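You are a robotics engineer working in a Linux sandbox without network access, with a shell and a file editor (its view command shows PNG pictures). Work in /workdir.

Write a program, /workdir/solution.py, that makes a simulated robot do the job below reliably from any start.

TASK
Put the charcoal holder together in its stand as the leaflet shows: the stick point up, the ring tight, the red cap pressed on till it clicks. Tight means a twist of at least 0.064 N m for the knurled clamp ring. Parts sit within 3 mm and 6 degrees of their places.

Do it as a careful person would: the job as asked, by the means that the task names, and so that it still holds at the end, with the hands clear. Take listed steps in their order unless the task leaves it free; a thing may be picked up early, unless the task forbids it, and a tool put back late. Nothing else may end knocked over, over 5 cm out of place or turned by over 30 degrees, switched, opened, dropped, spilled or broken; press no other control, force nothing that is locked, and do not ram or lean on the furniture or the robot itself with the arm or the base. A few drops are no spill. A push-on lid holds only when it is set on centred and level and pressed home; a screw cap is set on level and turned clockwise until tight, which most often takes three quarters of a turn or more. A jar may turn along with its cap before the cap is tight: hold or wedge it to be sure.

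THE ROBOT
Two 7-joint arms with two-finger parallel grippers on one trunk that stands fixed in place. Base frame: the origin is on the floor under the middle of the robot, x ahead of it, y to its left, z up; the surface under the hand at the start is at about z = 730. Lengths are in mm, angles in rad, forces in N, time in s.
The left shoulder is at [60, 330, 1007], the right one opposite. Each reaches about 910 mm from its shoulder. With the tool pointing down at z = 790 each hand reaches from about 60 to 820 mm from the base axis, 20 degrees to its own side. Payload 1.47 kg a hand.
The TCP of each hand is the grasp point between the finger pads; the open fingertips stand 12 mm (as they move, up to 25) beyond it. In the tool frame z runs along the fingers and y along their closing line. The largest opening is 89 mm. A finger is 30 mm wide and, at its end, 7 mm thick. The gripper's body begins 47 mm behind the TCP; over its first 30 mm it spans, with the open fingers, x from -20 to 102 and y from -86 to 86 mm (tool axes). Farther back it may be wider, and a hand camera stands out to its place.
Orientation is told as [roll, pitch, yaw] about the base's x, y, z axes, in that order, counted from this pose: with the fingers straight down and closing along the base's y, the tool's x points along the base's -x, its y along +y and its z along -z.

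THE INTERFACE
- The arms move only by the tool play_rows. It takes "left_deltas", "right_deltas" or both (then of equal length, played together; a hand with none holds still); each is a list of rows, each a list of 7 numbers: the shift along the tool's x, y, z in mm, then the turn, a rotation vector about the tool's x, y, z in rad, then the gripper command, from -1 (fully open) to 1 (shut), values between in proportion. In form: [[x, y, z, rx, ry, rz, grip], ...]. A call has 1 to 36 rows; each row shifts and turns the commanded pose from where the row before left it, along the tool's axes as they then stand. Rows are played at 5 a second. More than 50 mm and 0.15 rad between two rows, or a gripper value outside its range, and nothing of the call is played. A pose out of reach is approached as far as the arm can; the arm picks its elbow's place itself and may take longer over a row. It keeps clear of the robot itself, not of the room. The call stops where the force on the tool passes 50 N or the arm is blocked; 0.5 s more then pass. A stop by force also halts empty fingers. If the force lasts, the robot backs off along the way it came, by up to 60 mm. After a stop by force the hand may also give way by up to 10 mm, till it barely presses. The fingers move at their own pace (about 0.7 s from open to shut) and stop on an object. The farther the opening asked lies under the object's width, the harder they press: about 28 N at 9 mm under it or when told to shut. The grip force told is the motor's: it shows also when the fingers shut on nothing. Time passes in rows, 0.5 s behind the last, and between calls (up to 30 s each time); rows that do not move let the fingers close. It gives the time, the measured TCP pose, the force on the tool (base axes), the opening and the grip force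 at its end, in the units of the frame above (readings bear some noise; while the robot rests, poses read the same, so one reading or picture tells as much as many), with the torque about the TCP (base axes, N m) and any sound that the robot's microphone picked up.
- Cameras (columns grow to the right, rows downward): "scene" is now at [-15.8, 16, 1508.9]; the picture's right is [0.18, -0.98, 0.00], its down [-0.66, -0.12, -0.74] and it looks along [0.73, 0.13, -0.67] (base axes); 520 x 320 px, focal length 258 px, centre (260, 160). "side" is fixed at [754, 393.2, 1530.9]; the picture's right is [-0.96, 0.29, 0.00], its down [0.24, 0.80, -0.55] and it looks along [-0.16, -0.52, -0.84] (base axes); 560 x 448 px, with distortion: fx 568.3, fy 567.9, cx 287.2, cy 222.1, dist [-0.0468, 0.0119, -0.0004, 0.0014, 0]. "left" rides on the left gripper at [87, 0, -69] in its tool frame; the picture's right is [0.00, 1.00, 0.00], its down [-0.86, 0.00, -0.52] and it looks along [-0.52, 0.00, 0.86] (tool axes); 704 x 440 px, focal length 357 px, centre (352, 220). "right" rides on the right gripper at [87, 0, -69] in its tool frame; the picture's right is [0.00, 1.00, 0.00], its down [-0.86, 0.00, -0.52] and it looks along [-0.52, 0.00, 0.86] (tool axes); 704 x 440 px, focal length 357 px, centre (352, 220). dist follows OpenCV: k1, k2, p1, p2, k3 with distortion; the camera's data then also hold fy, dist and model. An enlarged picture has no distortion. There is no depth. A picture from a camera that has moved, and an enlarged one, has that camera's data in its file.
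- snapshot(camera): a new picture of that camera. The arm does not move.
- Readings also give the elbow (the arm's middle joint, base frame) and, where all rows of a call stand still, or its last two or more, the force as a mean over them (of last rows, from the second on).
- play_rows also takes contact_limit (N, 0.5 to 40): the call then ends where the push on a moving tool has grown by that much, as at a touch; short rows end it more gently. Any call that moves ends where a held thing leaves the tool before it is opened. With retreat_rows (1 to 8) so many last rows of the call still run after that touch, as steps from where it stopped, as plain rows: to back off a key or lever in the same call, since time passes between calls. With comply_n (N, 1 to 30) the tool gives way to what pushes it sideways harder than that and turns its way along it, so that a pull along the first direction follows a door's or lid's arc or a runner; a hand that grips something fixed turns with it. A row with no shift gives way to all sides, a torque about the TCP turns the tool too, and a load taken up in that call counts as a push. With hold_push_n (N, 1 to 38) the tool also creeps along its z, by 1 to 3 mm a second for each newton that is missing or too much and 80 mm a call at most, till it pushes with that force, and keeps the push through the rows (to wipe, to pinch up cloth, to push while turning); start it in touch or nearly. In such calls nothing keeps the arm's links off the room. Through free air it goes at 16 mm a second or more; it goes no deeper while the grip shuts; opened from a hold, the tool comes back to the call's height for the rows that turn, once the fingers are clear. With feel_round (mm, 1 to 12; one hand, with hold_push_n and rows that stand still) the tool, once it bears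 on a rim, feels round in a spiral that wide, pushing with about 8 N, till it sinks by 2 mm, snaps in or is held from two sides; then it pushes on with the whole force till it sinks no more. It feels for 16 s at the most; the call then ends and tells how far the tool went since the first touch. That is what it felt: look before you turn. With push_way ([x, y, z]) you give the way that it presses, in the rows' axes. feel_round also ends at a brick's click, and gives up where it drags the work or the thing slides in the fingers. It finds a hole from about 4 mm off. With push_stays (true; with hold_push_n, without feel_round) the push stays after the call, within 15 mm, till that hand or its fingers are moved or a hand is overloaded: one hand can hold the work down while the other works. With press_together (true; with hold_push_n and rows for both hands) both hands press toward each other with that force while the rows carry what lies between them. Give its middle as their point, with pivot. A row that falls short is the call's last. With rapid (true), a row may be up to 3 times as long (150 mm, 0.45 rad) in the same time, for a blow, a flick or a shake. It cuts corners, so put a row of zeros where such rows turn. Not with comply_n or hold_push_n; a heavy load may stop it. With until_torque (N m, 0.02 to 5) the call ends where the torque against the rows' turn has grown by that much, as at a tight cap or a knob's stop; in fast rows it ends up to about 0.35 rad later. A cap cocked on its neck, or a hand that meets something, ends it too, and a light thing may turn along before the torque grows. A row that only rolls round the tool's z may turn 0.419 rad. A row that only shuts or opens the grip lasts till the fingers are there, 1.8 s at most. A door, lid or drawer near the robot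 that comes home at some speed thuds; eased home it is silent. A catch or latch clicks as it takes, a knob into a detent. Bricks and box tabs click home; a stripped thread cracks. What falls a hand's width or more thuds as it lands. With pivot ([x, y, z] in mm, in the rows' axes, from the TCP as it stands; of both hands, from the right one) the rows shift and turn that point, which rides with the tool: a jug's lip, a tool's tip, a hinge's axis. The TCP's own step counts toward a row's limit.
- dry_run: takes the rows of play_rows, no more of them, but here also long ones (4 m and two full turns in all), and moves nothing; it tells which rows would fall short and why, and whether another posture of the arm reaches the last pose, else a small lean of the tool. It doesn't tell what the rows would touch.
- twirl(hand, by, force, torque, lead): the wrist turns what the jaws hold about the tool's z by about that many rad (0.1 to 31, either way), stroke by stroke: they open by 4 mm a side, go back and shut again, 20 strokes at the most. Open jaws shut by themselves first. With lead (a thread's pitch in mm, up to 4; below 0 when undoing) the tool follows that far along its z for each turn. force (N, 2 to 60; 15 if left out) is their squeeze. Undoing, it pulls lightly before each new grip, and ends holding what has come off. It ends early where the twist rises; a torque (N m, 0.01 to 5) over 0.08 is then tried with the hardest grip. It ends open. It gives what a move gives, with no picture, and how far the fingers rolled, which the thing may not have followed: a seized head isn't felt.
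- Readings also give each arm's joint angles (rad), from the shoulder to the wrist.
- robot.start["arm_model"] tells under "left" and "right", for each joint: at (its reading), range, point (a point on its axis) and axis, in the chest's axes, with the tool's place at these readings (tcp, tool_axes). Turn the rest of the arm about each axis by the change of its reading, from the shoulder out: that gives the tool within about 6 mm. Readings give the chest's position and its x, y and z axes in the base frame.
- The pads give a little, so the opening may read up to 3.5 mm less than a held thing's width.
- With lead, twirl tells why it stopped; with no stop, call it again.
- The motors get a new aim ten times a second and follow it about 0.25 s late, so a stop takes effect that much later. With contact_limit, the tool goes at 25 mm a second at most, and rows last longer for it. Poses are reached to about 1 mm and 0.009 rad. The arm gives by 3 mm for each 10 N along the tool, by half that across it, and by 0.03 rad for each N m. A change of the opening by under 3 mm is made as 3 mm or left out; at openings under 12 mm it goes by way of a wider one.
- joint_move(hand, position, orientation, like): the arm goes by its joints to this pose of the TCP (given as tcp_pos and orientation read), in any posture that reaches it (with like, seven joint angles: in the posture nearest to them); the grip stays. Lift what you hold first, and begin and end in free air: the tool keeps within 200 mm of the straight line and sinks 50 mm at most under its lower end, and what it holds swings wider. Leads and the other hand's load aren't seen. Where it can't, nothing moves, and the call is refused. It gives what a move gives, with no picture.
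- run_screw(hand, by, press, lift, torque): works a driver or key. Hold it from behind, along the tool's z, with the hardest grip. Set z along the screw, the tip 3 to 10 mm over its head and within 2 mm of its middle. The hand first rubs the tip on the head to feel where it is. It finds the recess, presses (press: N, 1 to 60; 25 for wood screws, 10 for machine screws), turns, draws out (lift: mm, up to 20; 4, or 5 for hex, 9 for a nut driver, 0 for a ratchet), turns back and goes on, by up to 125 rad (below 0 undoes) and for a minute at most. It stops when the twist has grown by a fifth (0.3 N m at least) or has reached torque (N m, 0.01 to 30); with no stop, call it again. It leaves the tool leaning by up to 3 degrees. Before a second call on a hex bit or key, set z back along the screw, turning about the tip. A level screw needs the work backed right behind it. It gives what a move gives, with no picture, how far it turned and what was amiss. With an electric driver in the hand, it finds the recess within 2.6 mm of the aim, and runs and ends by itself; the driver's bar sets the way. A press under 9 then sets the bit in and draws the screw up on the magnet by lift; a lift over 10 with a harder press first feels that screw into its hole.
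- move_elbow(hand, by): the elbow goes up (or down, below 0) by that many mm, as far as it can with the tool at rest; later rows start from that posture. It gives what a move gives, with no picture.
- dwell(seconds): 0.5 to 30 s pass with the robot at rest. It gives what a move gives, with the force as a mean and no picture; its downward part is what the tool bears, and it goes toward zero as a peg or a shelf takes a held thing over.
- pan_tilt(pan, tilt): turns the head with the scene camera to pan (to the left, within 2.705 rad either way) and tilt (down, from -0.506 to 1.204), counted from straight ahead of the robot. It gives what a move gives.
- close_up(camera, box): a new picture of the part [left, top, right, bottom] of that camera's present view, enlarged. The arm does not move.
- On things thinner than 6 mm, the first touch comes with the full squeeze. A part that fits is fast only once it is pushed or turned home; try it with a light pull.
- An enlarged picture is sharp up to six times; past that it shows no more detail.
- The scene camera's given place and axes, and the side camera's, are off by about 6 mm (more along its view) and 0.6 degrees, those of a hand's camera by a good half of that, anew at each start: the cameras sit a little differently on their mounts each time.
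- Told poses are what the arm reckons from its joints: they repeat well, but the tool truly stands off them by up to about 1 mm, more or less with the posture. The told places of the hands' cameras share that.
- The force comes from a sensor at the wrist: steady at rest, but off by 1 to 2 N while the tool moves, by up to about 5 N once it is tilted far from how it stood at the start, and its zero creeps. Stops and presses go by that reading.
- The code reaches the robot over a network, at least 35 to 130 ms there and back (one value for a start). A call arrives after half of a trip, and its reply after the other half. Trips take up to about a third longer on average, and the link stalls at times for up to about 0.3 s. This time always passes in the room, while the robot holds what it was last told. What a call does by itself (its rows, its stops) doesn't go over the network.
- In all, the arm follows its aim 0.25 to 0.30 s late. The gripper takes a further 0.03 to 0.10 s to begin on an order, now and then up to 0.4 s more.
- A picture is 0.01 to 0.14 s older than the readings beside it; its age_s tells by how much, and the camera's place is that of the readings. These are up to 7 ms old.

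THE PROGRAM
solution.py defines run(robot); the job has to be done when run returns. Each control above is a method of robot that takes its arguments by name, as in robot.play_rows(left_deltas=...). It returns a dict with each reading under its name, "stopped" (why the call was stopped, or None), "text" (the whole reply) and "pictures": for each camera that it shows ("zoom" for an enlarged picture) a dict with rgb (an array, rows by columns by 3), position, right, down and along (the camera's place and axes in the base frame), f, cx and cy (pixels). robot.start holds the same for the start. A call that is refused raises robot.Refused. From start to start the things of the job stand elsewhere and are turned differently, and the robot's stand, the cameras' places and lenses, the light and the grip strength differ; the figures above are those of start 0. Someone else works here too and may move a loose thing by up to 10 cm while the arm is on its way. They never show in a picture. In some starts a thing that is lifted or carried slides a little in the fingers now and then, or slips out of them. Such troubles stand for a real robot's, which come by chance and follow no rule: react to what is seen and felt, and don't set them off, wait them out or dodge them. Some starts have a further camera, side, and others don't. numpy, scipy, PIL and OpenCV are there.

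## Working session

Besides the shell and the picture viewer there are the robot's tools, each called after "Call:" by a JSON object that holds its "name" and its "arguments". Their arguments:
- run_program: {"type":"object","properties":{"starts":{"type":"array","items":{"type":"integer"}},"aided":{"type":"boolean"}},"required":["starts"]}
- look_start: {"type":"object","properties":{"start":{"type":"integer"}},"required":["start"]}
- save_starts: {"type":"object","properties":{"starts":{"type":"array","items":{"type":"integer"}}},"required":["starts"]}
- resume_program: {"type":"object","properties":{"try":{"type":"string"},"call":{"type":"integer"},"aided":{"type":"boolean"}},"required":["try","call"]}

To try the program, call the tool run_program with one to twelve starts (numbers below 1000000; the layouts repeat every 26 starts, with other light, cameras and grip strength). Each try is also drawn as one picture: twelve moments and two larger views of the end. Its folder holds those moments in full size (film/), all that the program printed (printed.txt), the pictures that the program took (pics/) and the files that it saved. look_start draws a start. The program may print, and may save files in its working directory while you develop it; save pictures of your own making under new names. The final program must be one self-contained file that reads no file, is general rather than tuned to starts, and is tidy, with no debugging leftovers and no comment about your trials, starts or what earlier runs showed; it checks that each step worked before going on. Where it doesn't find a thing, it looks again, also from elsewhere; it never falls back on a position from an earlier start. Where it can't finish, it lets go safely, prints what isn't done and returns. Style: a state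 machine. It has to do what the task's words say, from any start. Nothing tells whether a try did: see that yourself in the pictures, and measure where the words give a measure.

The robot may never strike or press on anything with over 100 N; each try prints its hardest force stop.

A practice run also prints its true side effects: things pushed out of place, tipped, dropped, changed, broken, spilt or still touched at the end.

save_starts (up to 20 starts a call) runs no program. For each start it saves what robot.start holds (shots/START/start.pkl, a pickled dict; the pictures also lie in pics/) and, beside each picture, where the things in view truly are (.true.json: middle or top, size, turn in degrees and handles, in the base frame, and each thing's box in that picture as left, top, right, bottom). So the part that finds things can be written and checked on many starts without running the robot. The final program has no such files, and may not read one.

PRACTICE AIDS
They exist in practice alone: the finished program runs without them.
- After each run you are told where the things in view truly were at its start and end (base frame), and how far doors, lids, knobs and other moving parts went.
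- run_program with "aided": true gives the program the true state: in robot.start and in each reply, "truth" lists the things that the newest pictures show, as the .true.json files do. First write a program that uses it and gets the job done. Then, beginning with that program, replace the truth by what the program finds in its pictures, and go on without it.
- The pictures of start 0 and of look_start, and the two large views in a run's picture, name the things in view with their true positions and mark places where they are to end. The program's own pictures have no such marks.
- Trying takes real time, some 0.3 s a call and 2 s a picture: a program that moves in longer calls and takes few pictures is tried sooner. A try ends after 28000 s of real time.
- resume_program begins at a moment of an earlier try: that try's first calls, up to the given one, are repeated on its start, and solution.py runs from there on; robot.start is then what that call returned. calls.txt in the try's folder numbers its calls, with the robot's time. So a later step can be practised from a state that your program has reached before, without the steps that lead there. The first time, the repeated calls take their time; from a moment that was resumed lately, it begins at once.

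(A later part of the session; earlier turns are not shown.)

```bash
cd /workdir && grep -E "CASE|REFUSED|CART|joint_move" runs/026_start27/log.txt | head -80; echo ------; grep -E "CASE|REFUSED|CART|joint_move" runs/026_start30/log.txt | head -80; cat x_level.py
```

```text
1 joint_move hand=left -> [599.7, 440.0, 999.6] F[0.4, 0.1, -0.1] T[0.0, 0.04, 0.01] w88.8/0.0 q[-0.1 -0.  -0.1  2.2 -0.   0.6  0. ] t3.9
2 joint_move hand=right -> [599.6, -440.4, 999.5] F[-0.5, 0.1, -0.2] T[-0.01, -0.07, 0.01] w88.8/0.1 q[-0.6 -0.   0.4  2.2  0.   0.6 -0. ] t7.4
3 joint_move hand=left -> [573.0, -69.3, 1009.8] F[0.1, -0.1, 0.1] T[0.01, 0.02, 0.01] w88.8/0.2 q[ 0.7  0.7 -0.   1.   0.1  1.5  2.1] t10.7
CASE left [ 573.5  -68.7 1010. ] [ 645.9  219.2 1040. ] aside 1.3 tilt 1.37 [ 0.7  0.7 -0.   1.   0.1  1.5  2.1] [ 0.5  0.5  0.2  1.6 -1.4  1.6  2.1]
4 joint_move hand=left -> [646.4, 219.9, 1040.6] F[0.4, 0.2, -0.1] T[0.03, 0.03, 0.05] w88.8/0.1 q[ 0.5  0.5  0.1  1.6 -1.4  1.6  2.1] t13.1
5 joint_move hand=left -> [600.3, 440.1, 1000.0] F[0.4, 0.1, -0.3] T[0.0, 0.05, -0.01] w88.8/0.1 q[-0.2 -0.  -0.   2.2  0.   0.6  0. ] t16.3
6 joint_move hand=left -> [445.4, 144.7, 1009.5] F[0.2, 0.1, -0.1] T[-0.03, 0.03, 0.0] w88.8/0.1 q[ 0.4 -0.2  0.   2.2  0.   1.1  2.7] t20.1
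CASE left [ 445.5  145.1 1010. ] [ 575.3   10.3 1040. ] aside -0.9 tilt 1.57 [ 0.4 -0.2  0.   2.2  0.   1.1  2.7] [ 0.2  0.3 -0.   2.   1.7  1.4 -2.3]
7 joint_move hand=left -> [575.8, 10.4, 1040.3] F[0.2, 0.2, 0.2] T[0.02, -0.06, -0.06] w88.8/0.0 q[ 0.2  0.3  0.   2.   1.7  1.4 -2.3] t26.6
8 joint_move hand=left -> [600.2, 440.3, 999.6] F[0.5, -0.3, -0.7] T[0.06, 0.05, 0.04] w88.8/0.1 q[-0.1 -0.  -0.1  2.2 -0.   0.6  0. ] t30.0
9 joint_move hand=left -> [479.5, 140.2, 1009.6] F[0.5, 0.3, 0.0] T[-0.05, 0.09, 0.02] w88.8/0.0 q[ 0.3 -0.1  0.2  2.  -0.1  1.2 -1.6] t32.7
CASE left [ 479.6  140.5 1010. ] [ 673.7  214.9 1040. ] aside 1.1 tilt 1.57 [ 0.3 -0.1  0.2  2.  -0.1  1.2 -1.6] [ 0.5  0.5  0.1  1.8 -1.7  1.5  2.3]
10 joint_move hand=left -> [673.4, 214.9, 1039.9] F[0.2, 0.3, 0.0] T[0.01, 0.02, 0.0] w88.8/0.1 q[ 0.6  0.5  0.   1.8 -1.6  1.5  2.3] t37.9
11 joint_move hand=left -> [599.5, 440.4, 999.5] F[-0.1, -0.1, -0.5] T[0.01, -0.03, 0.02] w88.8/0.0 q[-0.1 -0.  -0.1  2.2 -0.   0.6 -0. ] t41.2
12 joint_move hand=left -> [548.1, 41.5, 1009.7] F[0.0, 0.0, -0.6] T[-0.02, -0.01, 0.0] w88.8/0.1 q[0.4 0.4 0.1 1.4 0.1 1.4 1. ] t44.0
CASE left [ 548.2   40.6 1010. ] [ 687.6  208.  1040. ] aside -1.1 tilt 1.37 [0.4 0.4 0.1 1.4 0.1 1.4 1. ] [-0.1  0.5 -0.1  1.7  1.5  1.4 -2.1]
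13 joint_move hand=left -> [687.6, 207.9, 1040.0] F[0.0, 0.3, 0.2] T[0.01, -0.05, -0.03] w88.8/0.1 q[-0.1  0.5 -0.1  1.7  1.5  1.4 -2.1] t49.1
14 joint_move hand=left -> [599.7, 439.8, 1000.7] F[0.5, -0.2, -0.3] T[0.02, 0.05, 0.03] w88.8/0.1 q[-0.1 -0.  -0.1  2.2 -0.   0.6  0. ] t52.3
15 joint_move hand=left -> [491.7, -29.9, 1009.9] F[0.3, -0.1, 0.1] T[0.01, 0.04, 0.0] w88.8/0.1 q[ 0.7  0.4 -0.   1.3 -0.   1.5  2.8] t56.3
CASE left [ 492.1  -29.6 1010. ] [ 620.5   79.2 1040. ] aside 1.1 tilt 1.57 [ 0.7  0.4 -0.   1.3 -0.   1.5  2.8] [ 0.8  0.5  0.1  1.8 -1.6  1.5  2.3]
16 joint_move hand=left -> [620.7, 79.3, 1040.2] F[0.4, 0.3, -0.2] T[0.03, 0.01, 0.01] w88.8/0.1 q[ 0.8  0.5  0.1  1.8 -1.6  1.5  2.3] t58.9
17 joint_move hand=left -> [599.8, 440.1, 1000.4] F[0.6, 0.0, -0.1] T[0.0, 0.07, 0.01] w88.8/0.1 q[-0.1 -0.  -0.1  2.2 -0.   0.6  0. ] t62.5
18 joint_move hand=left -> [463.7, 26.3, 1009.6] F[0.0, -0.1, -0.5] T[0.02, -0.02, 0.01] w88.8/0.1 q[ 0.6  0.1  0.   1.8 -0.   1.3 -0.4] t65.1
CASE left [ 463.3   25.4 1010. ] [ 568.3  197.7 1040. ] aside 0.9 tilt 1.17 [ 0.6  0.1  0.   1.8 -0.   1.3 -0.4] [ 0.6 -0.  -0.   2.2 -1.4  1.1  2.1]
19 joint_move hand=left -> [567.9, 197.9, 1039.7] F[0.2, 0.4, -0.2] T[0.01, 0.0, -0.02] w88.8/0.2 q[ 0.7 -0.  -0.   2.2 -1.4  1.1  2.1] t69.5
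20 joint_move hand=left -> [600.0, 440.3, 1000.4] F[0.2, 0.0, -0.2] T[0.01, 0.02, 0.01] w88.8/0.1 q[-0.1 -0.  -0.1  2.2 -0.   0.6  0. ] t72.7
21 joint_move hand=left -> [502.5, 77.0, 1010.0] F[0.2, -0.1, -0.2] T[0.0, 0.04, 0.01] w88.8/0.1 q[ 0.5  0.1  0.   1.8 -0.1  1.2  1.2] t74.8
CASE left [ 502.8   77.2 1010. ] [ 567.5  102.5 1040. ] aside 1.1 tilt 1.57 [ 0.5  0.1  0.   1.8 -0.1  1.2  1.2] [ 0.8  0.3  0.1  2.  -1.6  1.6  2.3]
22 joint_move hand=left -> [567.3, 102.5, 1039.5] F[0.3, 0.3, -0.4] T[0.06, -0.03, -0.01] w88.8/0.1 q[ 0.8  0.3  0.1  2.  -1.6  1.6  2.3] t77.4
23 joint_move hand=left -> [600.0, 440.1, 1000.5] F[0.0, 0.3, 0.1] T[-0.04, 0.0, -0.01] w88.8/0.2 q[ 0.1 -0.  -0.3  2.1 -0.   0.6  0. ] t80.8
24 joint_move hand=left -> [574.1, 98.5, 1009.9] F[0.1, -0.1, -0.1] T[0.01, 0.02, 0.0] w88.8/0.0 q[ 0.4  0.3 -0.   1.5 -0.1  1.3  1.4] t83.3
CASE left [ 573.8   98.8 1010. ] [ 573.1   21.3 1040. ] aside -1.0 tilt 1.57 [ 0.4  0.3 -0.   1.5 -0.1  1.3  1.4] [ 0.2  0.4 -0.1  1.9  1.7  1.5 -2.3]
25 joint_move hand=left -> [573.6, 21.2, 1039.7] F[0.5, 0.7, 0.1] T[0.0, -0.07, -0.09] w88.8/0.1 q[ 0.1  0.4  0.   1.9  1.6  1.5 -2.3] t88.3
26 joint_move hand=left -> [600.2, 440.0, 1000.6] F[0.2, 0.0, -0.1] T[0.0, 0.01, 0.01] w88.8/0.0 q[-0.1 -0.  -0.1  2.1 -0.   0.6  0. ] t91.7
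27 joint_move hand=left -> [468.1, 50.3, 1009.6] F[0.1, -0.1, -0.3] T[0.02, 0.02, 0.01] w88.8/0.1 q[0.6 0.1 0.  1.8 0.  1.3 0.5] t94.1
CASE left [ 467.5   49.1 1010. ] [ 665.6  153.2 1040. ] aside -1.3 tilt 1.37 [0.6 0.1 0.  1.8 0.  1.3 0.5] [ 0.   0.6 -0.2  1.4  1.4  1.7 -2.1]
28 joint_move hand=left -> [665.3, 153.2, 1039.6] F[0.2, 0.1, 0.1] T[0.0, -0.04, -0.03] w88.8/0.1 q[ 0.   0.6 -0.2  1.4  1.4  1.7 -2.1] t98.6
29 joint_move hand=left -> [599.7, 440.3, 999.8] F[0.3, 0.0, 0.0] T[0.0, 0.04, 0.01] w88.8/0.0 q[-0.1 -0.  -0.1  2.2 -0.   0.6  0. ] t101.8
30 joint_move hand=left -> [459.6, 45.5, 1009.8] F[0.0, 0.4, 0.1] T[-0.04, 0.0, 0.01] w88.8/0.0 q[0.5 0.1 0.1 1.8 0.1 1.3 1.1] t103.8
CASE left [ 460.6   46.2 1010. ] [ 636.3  237.2 1040. ] aside -0.9 tilt 1.17 [0.5 0.1 0.1 1.8 0.1 1.3 1.1] [-0.1  0.1 -0.   2.   1.4  1.  -2. ]
31 joint_move hand=left -> [636.4, 237.5, 1040.0] F[0.7, 0.5, 0.2] T[-0.01, 0.0, -0.12] w88.8/0.0 q[-0.   0.1 -0.1  2.   1.4  1.  -2. ] t108.1
32 joint_move hand=left -> [600.0, 439.4, 1000.0] F[0.3, 0.1, -0.3] T[0.0, 0.02, -0.01] w88.8/0.1 q[-0.  -0.  -0.2  2.2 -0.   0.6  0. ] t111.2
33 joint_move hand=right -> [441.3, 3.5, 1009.8] F[0.1, 0.3, 0.2] T[-0.04, 0.01, 0.0] w88.8/0.0 q[ 0.7  0.1  0.1  1.8 -0.1  1.3  2.1] t114.4
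CASE right [ 441.3    3.3 1010. ] [ 674.8    1.1 1040. ] aside 1.1 tilt 1.37 [ 0.7  0.1  0.1  1.8 -0.1  1.3  2.1] [ 0.3  0.6 -0.2  1.5  1.6  1.4 -2. ]
34 joint_move hand=right -> [675.4, 0.7, 1040.5] F[-0.6, 0.5, -0.8] T[0.08, -0.01, -0.09] w88.8/0.0 q[ 0.2  0.6 -0.1  1.4  1.5  1.3 -2. ] t119.9
35 joint_move hand=right -> [599.7, -440.8, 999.5] F[0.1, 0.3, 0.1] T[-0.04, 0.02, -0.01] w88.8/0.0 q[-0.1 -0.  -0.1  2.2 -0.   0.6  0. ] t123.0
36 joint_move hand=right -> [454.1, 17.9, 1009.5] F[0.3, 0.2, 0.1] T[-0.04, 0.03, 0.02] w88.8/0.1 q[ 0.6  0.1  0.1  1.8  0.1  1.2 -1. ] t125.8
CASE right [ 453.1   18.6 1010. ] [ 622.7  153.7 1040. ] aside -1.0 tilt 1.57 [ 0.6  0.1  0.1  1.8  0.1  1.2 -1. ] [ 1.   0.8  0.1  1.3 -1.8  1.4  2.1]
37 joint_move hand=right -> [622.9, 153.7, 1039.3] F[-0.4, 0.6, -0.6] T[-0.04, -0.09, -0.06] w88.8/0.0 q[ 1.   0.8  0.   1.3 -1.7  1.3  2.1] t130.2
38 joint_move hand=right -> [600.4, -439.7, 999.8] F[0.1, 0.5, -0.1] T[-0.07, -0.01, -0.03] w88.8/0.0 q[-0.1 -0.  -0.1  2.1 -0.   0.6  0. ] t134.2
39 joint_move hand=right -> [597.6, 26.0, 1010.1] F[0.0, 0.2, 0.1] T[-0.04, -0.02, 0.0] w88.8/0.1 q[ 0.6  0.6 -0.   1.   0.   1.4  2.3] t137.7
CASE right [ 597.7   25.3 1010. ] [ 680.7   53.9 1040. ] aside 0.9 tilt 1.37 [ 0.6  0.6 -0.   1.   0.   1.4  2.3] [ 0.4  0.6 -0.1  1.4  1.6  1.2 -2. ]
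40 joint_move hand=right -> [681.0, 53.8, 1040.0] F[-0.6, 0.4, -0.9] T[0.11, -0.01, -0.08] w88.8/0.1 q[ 0.3  0.6 -0.1  1.4  1.6  1.2 -2. ] t143.4
41 joint_move hand=right -> [600.3, -439.9, 1000.0] F[0.0, 0.4, 0.2] T[-0.05, 0.0, -0.01] w88.8/0.1 q[-0.1 -0.  -0.1  2.1  0.   0.6 -0. ] t146.4
42 joint_move hand=right -> [533.0, 132.6, 1009.7] F[0.0, 0.3, 0.0] T[-0.03, -0.01, 0.0] w88.8/0.1 q[ 0.8  0.6 -0.   1.1 -0.   1.3  0.3] t149.3
CASE right [ 532.5  133.7 1010. ] [ 586.6  135.6 1040. ] aside -1.2 tilt 1.57 [ 0.8  0.6 -0.   1.1 -0.   1.3  0.3] [ 1.   0.8  0.2  1.2 -1.7  1.6  2. ]
43 joint_move hand=right -> [586.8, 134.4, 1040.1] F[-0.3, 0.2, -0.5] T[-0.05, -0.09, 0.01] w88.8/0.1 q[ 1.   0.8  0.1  1.2 -1.6  1.6  2. ] t152.1
44 joint_move hand=right -> [600.5, -438.8, 999.8] F[0.0, 0.3, 0.1] T[-0.04, 0.01, -0.02] w88.8/0.1 q[-0.1 -0.  -0.1  2.2 -0.   0.6  0. ] t156.0
45 joint_move hand=right -> [450.4, 0.5, 1009.8] F[0.2, 0.0, 0.0] T[0.01, 0.03, 0.0] w88.8/0.0 q[0.5 0.1 0.1 1.8 0.2 1.2 1.6] t159.4
CASE right [ 450.1    1.1 1010. ] [ 652.5  151.3 1040. ] aside -0.9 tilt 1.17 [0.5 0.1 0.1 1.8 0.2 1.2 1.6] [ 0.8  0.7  0.3  1.2 -1.5  1.2  1.8]
46 joint_move hand=right -> [653.1, 150.9, 1039.2] F[-0.2, 0.5, -0.7] T[-0.07, -0.11, -0.05] w88.8/0.0 q[ 0.8  0.8  0.2  1.2 -1.4  1.1  1.8] t162.1
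47 joint_move hand=right -> [600.2, -439.4, 999.3] F[0.1, 0.3, -0.1] T[-0.04, 0.0, -0.02] w88.8/0.2 q[-0.2 -0.  -0.   2.1  0.   0.6  0. ] t165.7
48 joint_move hand=right -> [493.2, -44.8, 1010.4] F[0.1, 0.3, 0.2] T[-0.03, 0.03, 0.01] w88.8/0.1 q[0.6 0.2 0.  1.6 0.  1.4 0.3] t167.5
CASE right [ 493.2  -46.5 1010. ] [ 641.1  171.8 1040. ] aside 1.1 tilt 1.37 [0.6 0.2 0.  1.6 0.  1.4 0.3] [ 0.5  1.  -0.2  0.9  1.6  1.4 -1.8]
49 joint_move hand=right -> [641.8, 172.0, 1039.5] F[-0.5, 0.1, -1.0] T[0.13, 0.04, -0.06] w88.8/0.0 q[ 0.5  1.  -0.2  0.9  1.6  1.4 -1.8] t170.7
50 joint_move hand=right -> [599.8, -439.8, 1000.2] F[0.0, 0.3, 0.2] T[-0.03, 0.01, -0.01] w88.8/0.0 q[-0.1 -0.  -0.1  2.2 -0.   0.6  0. ] t173.6
51 joint_move hand=right -> [422.0, 135.5, 1009.9] F[0.1, 0.1, 0.1] T[0.0, 0.0, 0.01] w88.8/0.0 q[ 0.9  0.4  0.   1.4 -0.   1.3  1.2] t176.6
CASE right [ 421.5  136.1 1010. ] [ 561.1  148.2 1040. ] aside 1.4 tilt 1.57 [ 0.9  0.4  0.   1.4 -0.   1.3  1.2] [ 0.5  1.  -0.2  1.   1.6  1.8 -2. ]
52 joint_move hand=right -> [561.5, 148.5, 1040.2] F[-0.4, 0.1, -0.9] T[0.1, 0.09, -0.04] w88.8/0.0 q[ 0.5  1.  -0.2  1.   1.7  1.8 -2. ] t181.8
53 joint_move hand=right -> [600.0, -440.2, 1000.4] F[0.0, 0.3, 0.0] T[-0.03, -0.01, -0.01] w88.8/0.1 q[-0.1 -0.  -0.1  2.2  0.   0.6 -0. ] t184.9
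54 joint_move hand=right -> [438.3, 11.1, 1010.4] F[0.1, 0.0, -0.2] T[0.01, 0.01, 0.0] w88.8/0.0 q[ 0.6  0.1  0.2  1.7 -0.   1.3 -2.7] t188.8
CASE right [ 438.9   11.2 1010. ] [ 664.9   48.7 1040. ] aside 0.9 tilt 1.57 [ 0.6  0.1  0.2  1.7 -0.   1.3 -2.7] [ 0.3  0.6 -0.   1.6  1.8  1.3 -2.2]
55 joint_move hand=right -> [664.8, 48.7, 1039.6] F[-0.6, 0.4, -1.0] T[0.12, 0.0, -0.09] w88.8/0.1 q[ 0.3  0.6  0.   1.6  1.8  1.3 -2.2] t191.7
56 joint_move hand=right -> [599.9, -440.2, 999.7] F[0.2, 0.3, 0.0] T[-0.04, 0.03, -0.02] w88.8/0.1 q[-0.1 -0.  -0.1  2.1 -0.   0.6 -0. ] t194.9
57 joint_move hand=right -> [551.2, 81.5, 1009.6] F[0.0, 0.2, -0.1] T[-0.01, 0.02, 0.0] w88.8/0.0 q[ 0.7  0.6  0.   1.1 -0.   1.4  0.1] t197.8
CASE right [ 551.3   81.7 1010. ] [ 648.6  137.2 1040. ] aside 1.0 tilt 1.17 [ 0.7  0.6  0.   1.1 -0.   1.4  0.1] [ 0.6  0.7 -0.3  1.2  1.4  1.2 -1.8]
58 joint_move hand=right -> [649.0, 135.8, 1040.2] F[-0.4, 0.3, -0.7] T[0.07, 0.0, -0.03] w88.8/0.0 q[ 0.6  0.7 -0.3  1.2  1.5  1.2 -1.8] t200.8
59 joint_move hand=right -> [600.4, -441.8, 1000.5] F[-0.2, 0.2, -0.1] T[-0.04, -0.04, -0.01] w88.8/0.0 q[-0.1 -0.  -0.1  2.1 -0.   0.6  0. ] t203.6
60 joint_move hand=right -> [535.2, -2.4, 1009.7] F[0.3, 0.2, -0.1] T[-0.03, 0.03, 0.01] w88.8/0.0 q[ 0.5  0.4  0.1  1.3 -0.   1.5 -2.6] t207.4
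CASE right [ 535.    -1.8 1010. ] [ 624.2  120.3 1040. ] aside -1.4 tilt 1.37 [ 0.5  0.4  0.1  1.3 -0.   1.5 -2.6] [ 0.9  1.1  0.3  0.6 -1.6  1.7  1.8]
------
1 joint_move hand=left -> [599.5, 440.0, 999.9] F[0.4, -0.4, 0.4] T[0.04, 0.09, 0.02] w88.9/0.1 q[-0.  -0.  -0.2  2.2 -0.   0.6 -0. ] t3.7
2 joint_move hand=right -> [600.2, -439.5, 999.9] F[-0.4, -0.2, -0.2] T[0.02, -0.06, 0.01] w88.9/0.2 q[ 0.  -0.  -0.2  2.1 -0.   0.6  0. ] t7.3
3 joint_move hand=left -> [511.0, 127.3, 1010.2] F[0.2, -0.5, -0.2] T[0.07, 0.04, -0.01] w88.9/0.0 q[ 0.2  0.   0.1  1.9  0.1  1.2 -1.1] t9.5
CASE left [ 510.6  127.5 1010. ] [ 698.8  111.7 1040. ] aside -1.3 tilt 1.57 [ 0.2  0.   0.1  1.9  0.1  1.2 -1.1] [ 0.   0.8 -0.2  1.2  1.6  1.8 -2.1]
4 joint_move hand=left -> [699.0, 111.4, 1039.6] F[-0.1, -0.3, -0.3] T[-0.05, 0.01, 0.03] w88.9/0.1 q[ 0.   0.8 -0.1  1.2  1.6  1.7 -2.1] t12.0
5 joint_move hand=left -> [599.8, 440.1, 999.9] F[0.4, -0.3, 0.0] T[0.03, 0.06, 0.03] w88.9/0.0 q[-0.1 -0.  -0.1  2.2 -0.   0.6  0. ] t15.1
6 joint_move hand=left -> [538.3, -41.0, 1010.0] F[0.4, -0.1, 0.0] T[0.01, 0.07, 0.0] w88.9/0.1 q[ 0.7  0.5  0.   1.3 -0.1  1.4 -1.5] t17.6
CASE left [ 538.1  -40.4 1010. ] [ 697.3  147.  1040. ] aside -1.2 tilt 1.17 [ 0.7  0.5  0.   1.3 -0.1  1.4 -1.5] [ 0.1  0.6 -0.2  1.4  1.3  1.4 -2. ]
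7 joint_move hand=left -> [696.9, 146.8, 1039.6] F[0.5, -0.2, -0.4] T[-0.04, 0.03, -0.04] w88.9/0.1 q[ 0.1  0.6 -0.2  1.4  1.3  1.4 -2. ] t20.0
8 joint_move hand=left -> [599.7, 440.2, 999.7] F[0.2, -0.1, -0.3] T[0.03, 0.01, 0.02] w88.9/0.1 q[-0.1 -0.  -0.1  2.2  0.   0.6 -0. ] t23.0
9 joint_move hand=left -> [578.0, 22.6, 1009.9] F[0.1, -0.4, -0.2] T[0.06, 0.03, 0.0] w88.9/0.0 q[ 0.6  0.5 -0.   1.2 -0.1  1.5  2.2] t26.2
CASE left [ 578.1   22.9 1010. ] [ 675.2   23.4 1040. ] aside -1.2 tilt 1.37 [ 0.6  0.5 -0.   1.2 -0.1  1.5  2.2] [ 0.2  0.7 -0.2  1.3  1.5  1.5 -2. ]
10 joint_move hand=left -> [675.4, 23.5, 1040.3] F[-0.1, -0.1, -0.5] T[-0.07, 0.01, 0.01] w88.9/0.0 q[ 0.2  0.7 -0.1  1.3  1.5  1.5 -2. ] t31.8
11 joint_move hand=left -> [599.6, 440.6, 999.8] F[0.3, -0.5, -0.1] T[0.07, 0.04, 0.04] w88.9/0.0 q[-0.1 -0.  -0.1  2.2  0.   0.6 -0. ] t34.8
12 joint_move hand=left -> [410.5, 32.8, 1010.3] F[-0.2, -0.5, -0.1] T[0.08, -0.02, 0.01] w88.9/0.1 q[ 0.6 -0.1  0.1  2.  -0.   1.2 -1.9] t37.8
CASE left [ 410.3   33.2 1010. ] [ 639.3   26.7 1040. ] aside 1.3 tilt 1.57 [ 0.6 -0.1  0.1  2.  -0.   1.2 -1.9] [ 0.8  0.7  0.2  1.4 -1.6  1.7  2.1]
13 joint_move hand=left -> [639.1, 26.7, 1039.9] F[0.5, 0.0, 0.0] T[0.0, 0.01, 0.06] w88.9/0.1 q[ 0.8  0.7  0.1  1.4 -1.6  1.7  2.1] t43.1
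14 joint_move hand=left -> [599.8, 440.3, 1000.3] F[0.2, 0.5, -0.2] T[-0.05, 0.02, -0.01] w88.9/0.0 q[-0.1 -0.  -0.1  2.1  0.   0.6 -0. ] t46.3
15 joint_move hand=left -> [475.5, 118.7, 1009.5] F[0.2, -0.3, 0.0] T[0.05, 0.04, 0.0] w88.9/0.0 q[ 0.2  0.   0.3  1.9  0.1  1.3 -2.3] t49.8
CASE left [ 475.8  119.1 1010. ] [ 651.5  189.9 1040. ] aside -1.0 tilt 1.57 [ 0.2  0.   0.3  1.9  0.1  1.3 -2.3] [-0.1  0.4 -0.1  1.9  1.7  1.5 -2.3]
16 joint_move hand=left -> [651.4, 189.9, 1039.3] F[0.3, 0.0, -0.5] T[-0.07, -0.02, -0.03] w88.9/0.1 q[-0.1  0.4 -0.   1.9  1.7  1.5 -2.3] t52.4
17 joint_move hand=left -> [600.4, 439.3, 1000.6] F[0.2, -0.5, -0.4] T[0.07, 0.01, 0.04] w88.9/0.0 q[-0.  -0.  -0.2  2.1 -0.   0.6  0. ] t55.7
18 joint_move hand=left -> [477.1, -84.3, 1010.4] F[-0.1, -0.2, -0.5] T[0.02, 0.01, -0.01] w88.9/0.1 q[ 0.7  0.5  0.1  1.2  0.   1.6 -2.5] t59.5
CASE left [ 477.3  -84.3 1010. ] [ 584.9   11.4 1040. ] aside -0.9 tilt 1.17 [ 0.7  0.5  0.1  1.2  0.   1.6 -2.5] [ 0.3  0.2 -0.1  1.9  1.4  1.  -2. ]
19 joint_move hand=left -> [585.1, 11.5, 1039.8] F[0.2, 0.0, -0.3] T[-0.05, 0.02, -0.02] w88.9/0.0 q[ 0.3  0.2 -0.   1.9  1.4  1.  -2. ] t61.8
20 joint_move hand=left -> [599.7, 440.2, 1000.0] F[0.1, -0.2, 0.2] T[0.02, 0.03, 0.02] w88.9/0.1 q[-0.  -0.  -0.2  2.2 -0.   0.6  0. ] t64.9
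21 joint_move hand=left -> [463.1, 141.1, 1010.1] F[0.0, -0.2, 0.0] T[0.02, 0.01, 0.01] w88.9/0.0 q[ 0.3 -0.   0.2  1.9 -0.   1.3 -0.3] t67.3
CASE left [ 462.1  139.8 1010. ] [ 642.1  131.2 1040. ] aside -0.8 tilt 1.37 [ 0.3 -0.   0.2  1.9 -0.   1.3 -0.3] [ 0.1  0.2 -0.   2.   1.7  1.1 -2.2]
22 joint_move hand=left -> [641.8, 130.1, 1040.8] F[0.3, -0.1, -0.6] T[-0.08, -0.01, -0.03] w88.9/0.0 q[ 0.   0.2  0.   2.   1.7  1.1 -2.2] t71.1
23 joint_move hand=left -> [599.7, 439.9, 1000.4] F[0.7, 0.2, -0.2] T[-0.03, 0.09, -0.01] w88.9/0.1 q[-0.  -0.  -0.2  2.2 -0.   0.6  0. ] t74.3
24 joint_move hand=left -> [487.9, -131.5, 1009.9] F[0.0, -0.4, -0.2] T[0.06, 0.01, 0.0] w88.9/0.1 q[ 0.8  0.5  0.   1.3  0.   1.3 -0.1] t76.9
CASE left [ 487.  -132.9 1010. ] [ 568.5    2.8 1040. ] aside 1.2 tilt 1.37 [ 0.8  0.5  0.   1.3  0.   1.3 -0.1] [ 0.9  0.4  0.1  1.7 -1.4  1.5  2.1]
25 joint_move hand=left -> [568.6, 2.6, 1040.3] F[-0.1, -0.2, -0.3] T[0.03, -0.04, 0.01] w88.9/0.0 q[ 0.9  0.4  0.1  1.7 -1.4  1.5  2.1] t81.1
26 joint_move hand=left -> [599.7, 440.6, 1000.0] F[0.1, -0.1, -0.7] T[0.03, -0.02, 0.01] w88.9/0.0 q[-0.1 -0.  -0.1  2.2 -0.   0.6  0. ] t84.3
27 joint_move hand=left -> [598.9, -18.4, 1009.5] F[0.0, -0.4, -0.3] T[0.07, 0.02, 0.01] w88.9/0.1 q[ 0.6  0.6 -0.   1.  -0.   1.5 -1.5] t87.0
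CASE left [ 599.2  -18.1 1010. ] [ 681.8  221.7 1040. ] aside 1.1 tilt 1.57 [ 0.6  0.6 -0.   1.  -0.   1.5 -1.5] [ 0.5  0.5  0.1  1.8 -1.7  1.5  2.3]
28 joint_move hand=left -> [681.7, 221.8, 1039.4] F[0.0, -0.4, -0.1] T[0.0, 0.01, 0.05] w88.9/0.0 q[ 0.5  0.5  0.   1.8 -1.7  1.5  2.3] t92.0
29 joint_move hand=left -> [599.5, 440.7, 1000.1] F[0.3, 0.0, -0.2] T[0.0, 0.03, 0.0] w88.9/0.0 q[-0.1 -0.  -0.1  2.2 -0.   0.6  0. ] t95.3
30 joint_move hand=left -> [518.7, 30.1, 1009.4] F[0.1, -0.4, 0.0] T[0.03, 0.02, 0.01] w88.9/0.1 q[ 0.6  0.2  0.   1.7 -0.1  1.2 -2. ] t98.5
CASE left [ 518.7   30.4 1010. ] [ 678.3  255.4 1040. ] aside -1.3 tilt 1.17 [ 0.6  0.2  0.   1.7 -0.1  1.2 -2. ] [-0.1  0.5 -0.3  1.5  1.3  1.6 -2. ]
31 joint_move hand=left -> [678.4, 255.9, 1040.1] F[-0.2, 0.3, -0.4] T[-0.07, -0.01, 0.02] w88.9/0.1 q[-0.1  0.5 -0.2  1.5  1.2  1.6 -2. ] t100.8
32 joint_move hand=left -> [599.8, 439.8, 999.4] F[0.4, -0.1, -0.3] T[0.01, 0.04, 0.01] w88.9/0.0 q[-0.1 -0.  -0.1  2.2  0.   0.6 -0. ] t103.8
33 joint_move hand=right -> [494.1, -19.2, 1009.9] F[-0.1, 0.1, 0.1] T[-0.03, -0.01, 0.01] w88.9/0.1 q[ 0.5  0.3  0.1  1.6 -0.   1.4 -2.9] t107.9
CASE right [ 494.1  -19.1 1010. ] [ 641.5   24.8 1040. ] aside 1.1 tilt 1.17 [ 0.5  0.3  0.1  1.6 -0.   1.4 -2.9] [ 0.4  0.6 -0.2  1.4  1.4  1.3 -1.9]
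34 joint_move hand=right -> [641.6, 24.2, 1039.9] F[-0.7, 0.1, 1.6] T[-0.25, -0.06, -0.11] w88.9/0.2 q[ 0.4  0.6 -0.2  1.4  1.3  1.3 -1.9] t110.2
35 joint_move hand=right -> [599.6, -440.6, 999.5] F[-0.2, -0.4, -0.2] T[0.04, -0.03, 0.02] w88.9/0.1 q[-0.1 -0.  -0.1  2.1  0.   0.6 -0. ] t113.2
36 joint_move hand=right -> [461.3, 146.9, 1009.8] F[0.1, -0.4, -0.2] T[0.05, 0.02, 0.0] w88.9/0.0 q[ 0.9  0.5 -0.   1.3 -0.1  1.3  1.2] t115.3
CASE right [ 461.6  146.5 1010. ] [ 653.2  217.4 1040. ] aside -0.9 tilt 1.57 [ 0.9  0.5 -0.   1.3 -0.1  1.3  1.2] [ 1.   1.   0.1  1.  -1.8  1.2  2. ]
37 joint_move hand=right -> [653.5, 217.5, 1039.3] F[-0.5, -1.7, -0.1] T[-0.01, -0.01, 0.24] w88.9/0.0 q[ 1.   1.   0.   1.  -1.8  1.2  2. ] t118.0
38 joint_move hand=right -> [599.8, -440.0, 999.9] F[-0.4, -0.3, -0.3] T[0.02, -0.06, 0.01] w88.9/0.0 q[-0.1 -0.  -0.1  2.1 -0.   0.6  0. ] t121.1
39 joint_move hand=right -> [413.0, -64.6, 1010.2] F[-0.1, -0.2, -0.4] T[0.01, 0.0, -0.01] w88.9/0.0 q[ 0.6 -0.1  0.1  2.  -0.2  1.3 -1.3] t123.3
CASE right [ 413.2  -64.7 1010. ] [ 586.5  182.2 1040. ] aside 0.9 tilt 1.37 [ 0.6 -0.1  0.1  2.  -0.2  1.3 -1.3] [ 0.6  0.6 -0.1  1.4  1.6  1.2 -2. ]
40 joint_move hand=right -> [586.6, 181.9, 1039.7] F[-0.7, 0.1, 1.6] T[-0.26, -0.04, -0.1] w88.9/0.0 q[ 0.6  0.6 -0.1  1.4  1.6  1.2 -2. ] t126.1
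41 joint_move hand=right -> [599.5, -440.3, 999.9] F[-0.2, -0.5, -0.3] T[0.06, -0.03, 0.03] w88.9/0.1 q[-0.1 -0.  -0.1  2.1  0.   0.6 -0. ] t129.2
42 joint_move hand=right -> [593.9, 50.5, 1010.0] F[-0.3, -0.1, -0.4] T[0.0, -0.03, 0.0] w88.9/0.1 q[ 0.6  0.7  0.   1.  -0.1  1.5 -2.3] t132.6
CASE right [ 593.9   50.  1010. ] [ 614.2  191.2 1040. ] aside 1.1 tilt 1.17 [ 0.6  0.7  0.   1.  -0.1  1.5 -2.3] [ 0.6  0.9 -0.3  0.9  1.5  1.4 -1.7]
43 joint_move hand=right -> [614.3, 191.7, 1039.8] F[-0.3, 0.2, 1.4] T[-0.22, -0.06, -0.03] w88.9/0.1 q[ 0.6  0.9 -0.3  0.9  1.4  1.4 -1.7] t135.2
44 joint_move hand=right -> [600.1, -440.1, 999.6] F[0.0, -0.2, -0.5] T[0.01, -0.01, -0.01] w88.9/0.0 q[-0.1 -0.  -0.1  2.2 -0.   0.6  0. ] t138.2
45 joint_move hand=right -> [521.4, -83.9, 1009.4] F[0.0, -0.1, -0.2] T[0.0, 0.01, 0.0] w88.9/0.1 q[ 0.5  0.2  0.   1.7 -0.   1.3 -1.4] t140.7
CASE right [ 521.7  -84.  1010. ] [ 601.4   23.3 1040. ] aside 1.0 tilt 1.17 [ 0.5  0.2  0.   1.7 -0.   1.3 -1.4] [ 0.4  0.4 -0.2  1.7  1.4  1.2 -2. ]
46 joint_move hand=right -> [601.7, 23.4, 1040.4] F[-0.7, 0.6, 2.0] T[-0.29, -0.04, -0.11] w88.9/0.0 q[ 0.4  0.4 -0.1  1.7  1.3  1.2 -2. ] t143.1
47 joint_move hand=right -> [600.0, -440.1, 999.4] F[-0.1, -0.3, -0.1] T[0.02, -0.02, 0.02] w88.9/0.1 q[-0.1 -0.  -0.1  2.1 -0.   0.6  0. ] t146.1
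48 joint_move hand=right -> [500.4, 32.0, 1010.2] F[-0.1, 0.6, -0.1] T[-0.07, 0.01, 0.0] w88.9/0.0 q[ 0.6  0.3  0.1  1.5 -0.   1.3 -1.2] t148.3
CASE right [ 501.    30.7 1010. ] [ 658.7  210.9 1040. ] aside -1.0 tilt 1.37 [ 0.6  0.3  0.1  1.5 -0.   1.3 -1.2] [ 0.9  1.1  0.2  0.6 -1.6  1.3  1.7]
49 joint_move hand=right -> [658.5, 210.8, 1040.1] F[-0.4, -1.2, -0.4] T[0.0, -0.06, 0.18] w88.9/0.0 q[ 1.   1.1  0.1  0.6 -1.5  1.3  1.7] t152.4
50 joint_move hand=right -> [600.4, -439.9, 1000.4] F[-0.3, -0.3, -0.3] T[0.02, -0.05, 0.0] w88.9/0.0 q[-0.2 -0.  -0.   2.2  0.   0.6 -0. ] t155.9
51 joint_move hand=right -> [533.2, 142.7, 1010.4] F[0.0, 0.3, -0.2] T[-0.06, 0.02, -0.01] w88.9/0.1 q[ 0.8  0.9  0.1  0.6 -0.   1.6 -1.9] t158.9
CASE right [ 533.3  141.6 1010. ] [ 581.5    8.4 1040. ] aside -1.3 tilt 1.37 [ 0.8  0.9  0.1  0.6 -0.   1.6 -1.9] [ 0.8  0.6  0.2  1.5 -1.4  1.7  2.1]
52 joint_move hand=right -> [581.3, 8.7, 1040.2] F[0.5, -1.3, -1.1] T[-0.08, -0.1, 0.09] w88.9/0.1 q[ 0.9  0.6  0.2  1.5 -1.4  1.6  2.1] t165.0
53 joint_move hand=right -> [600.1, -440.4, 999.4] F[-0.2, -0.1, -0.2] T[-0.01, -0.03, -0.01] w88.9/0.1 q[-0.1 -0.  -0.1  2.2  0.   0.6 -0. ] t168.2
54 joint_move hand=right -> [456.3, -114.8, 1010.1] F[0.4, -0.1, -0.3] T[0.0, 0.09, 0.0] w88.9/0.0 q[ 0.5 -0.1  0.   2.   0.   1.2  2.6] t171.9
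CASE right [ 456.5 -115.5 1010. ] [ 565.2  178.  1040. ] aside -1.0 tilt 1.57 [ 0.5 -0.1  0.   2.   0.   1.2  2.6] [ 1.1  0.7  0.1  1.5 -1.8  1.3  2.2]
55 joint_move hand=right -> [565.3, 178.1, 1040.1] F[-0.3, -1.3, -0.2] T[-0.02, -0.01, 0.18] w88.9/0.0 q[ 1.1  0.7  0.   1.5 -1.8  1.3  2.2] t174.8
56 joint_move hand=right -> [599.4, -440.4, 1000.2] F[-0.3, -0.3, -0.5] T[0.02, -0.06, 0.01] w88.9/0.0 q[-0.1 -0.  -0.1  2.1 -0.   0.6  0. ] t178.2
57 joint_move hand=right -> [507.2, -96.4, 1010.0] F[0.1, 0.1, -0.5] T[-0.02, 0.02, -0.01] w88.9/0.0 q[ 0.3  0.   0.2  1.9 -0.   1.1 -2.8] t182.1
CASE right [ 506.7  -96.5 1010. ] [ 632.9    1.1 1040. ] aside -0.9 tilt 1.57 [ 0.3  0.   0.2  1.9 -0.   1.1 -2.8] [ 0.8  0.5  0.   1.8 -1.8  1.3  2.3]
58 joint_move hand=right -> [632.7, 1.2, 1039.6] F[0.0, -1.5, -0.4] T[-0.03, -0.07, 0.18] w88.9/0.0 q[ 0.8  0.5  0.   1.8 -1.8  1.3  2.3] t188.5
59 joint_move hand=right -> [599.3, -440.6, 1000.1] F[-0.5, -0.1, -0.4] T[-0.01, -0.09, -0.02] w88.9/0.0 q[-0.  -0.  -0.2  2.2 -0.   0.6  0. ] t192.0
60 joint_move hand=right -> [463.7, 44.5, 1009.8] F[0.5, 0.4, -0.1] T[-0.06, 0.08, -0.01] w88.9/0.1 q[ 0.6  0.3  0.1  1.5  0.   1.4 -2.5] t195.7
CASE right [ 463.5   43.9 1010. ] [ 657.9   95.4 1040. ] aside 0.9 tilt 1.17 [ 0.6  0.3  0.1  1.5  0.   1.4 -2.5] [ 0.5  0.6 -0.2  1.4  1.4  1.1 -1.8]

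def setup(job,rec):
    import random
    rnd=random.Random(int(abs(rec.start['right_tcp_pos'][1]*1000)))
    def go():
        for arm in job.arms: arm.travel(arm.home)
        for arm in job.arms:
            for k in range(10):
                while True:
                    p=np.array([rnd.uniform(400,600),rnd.uniform(-150,150),1010]); a=Pose(p,attitude(rnd.uniform(-3.1,3.1),rnd.uniform(-.2,.2)))
                    t=np.array([rnd.uniform(560,700),rnd.uniform(0,260),1040]); e=Pose(t,attitude(arm.azimuth(t)+rnd.choice((-1,1))*rnd.uniform(0.8,1.4),rnd.choice((1.17,1.37,1.57,1.77))))
                    if arm.chain.solve(a) is not None and arm.chain.solve(e) is not None: break
                arm.travel(a); print('CASE',arm.side,p,t,'aside',round(arm.chain.aside(e),1),'tilt',round(math.acos(-e.axis[2]),2),arm.reading('joint angles'),arm.chain.solve(e),file=rec.log)
                ok=arm.travel(e)
                if not ok:
                    ok=arm.move(e); q=arm.reading('joint angles'); print('  CART',ok,q,'wrist',round(arm.chain.forward(q)[2][2]-arm.pose.p[2]),'err',np.linalg.norm(arm.pose.p-e.p).round(),file=rec.log)
                arm.travel(arm.home)
    job.run=go
```

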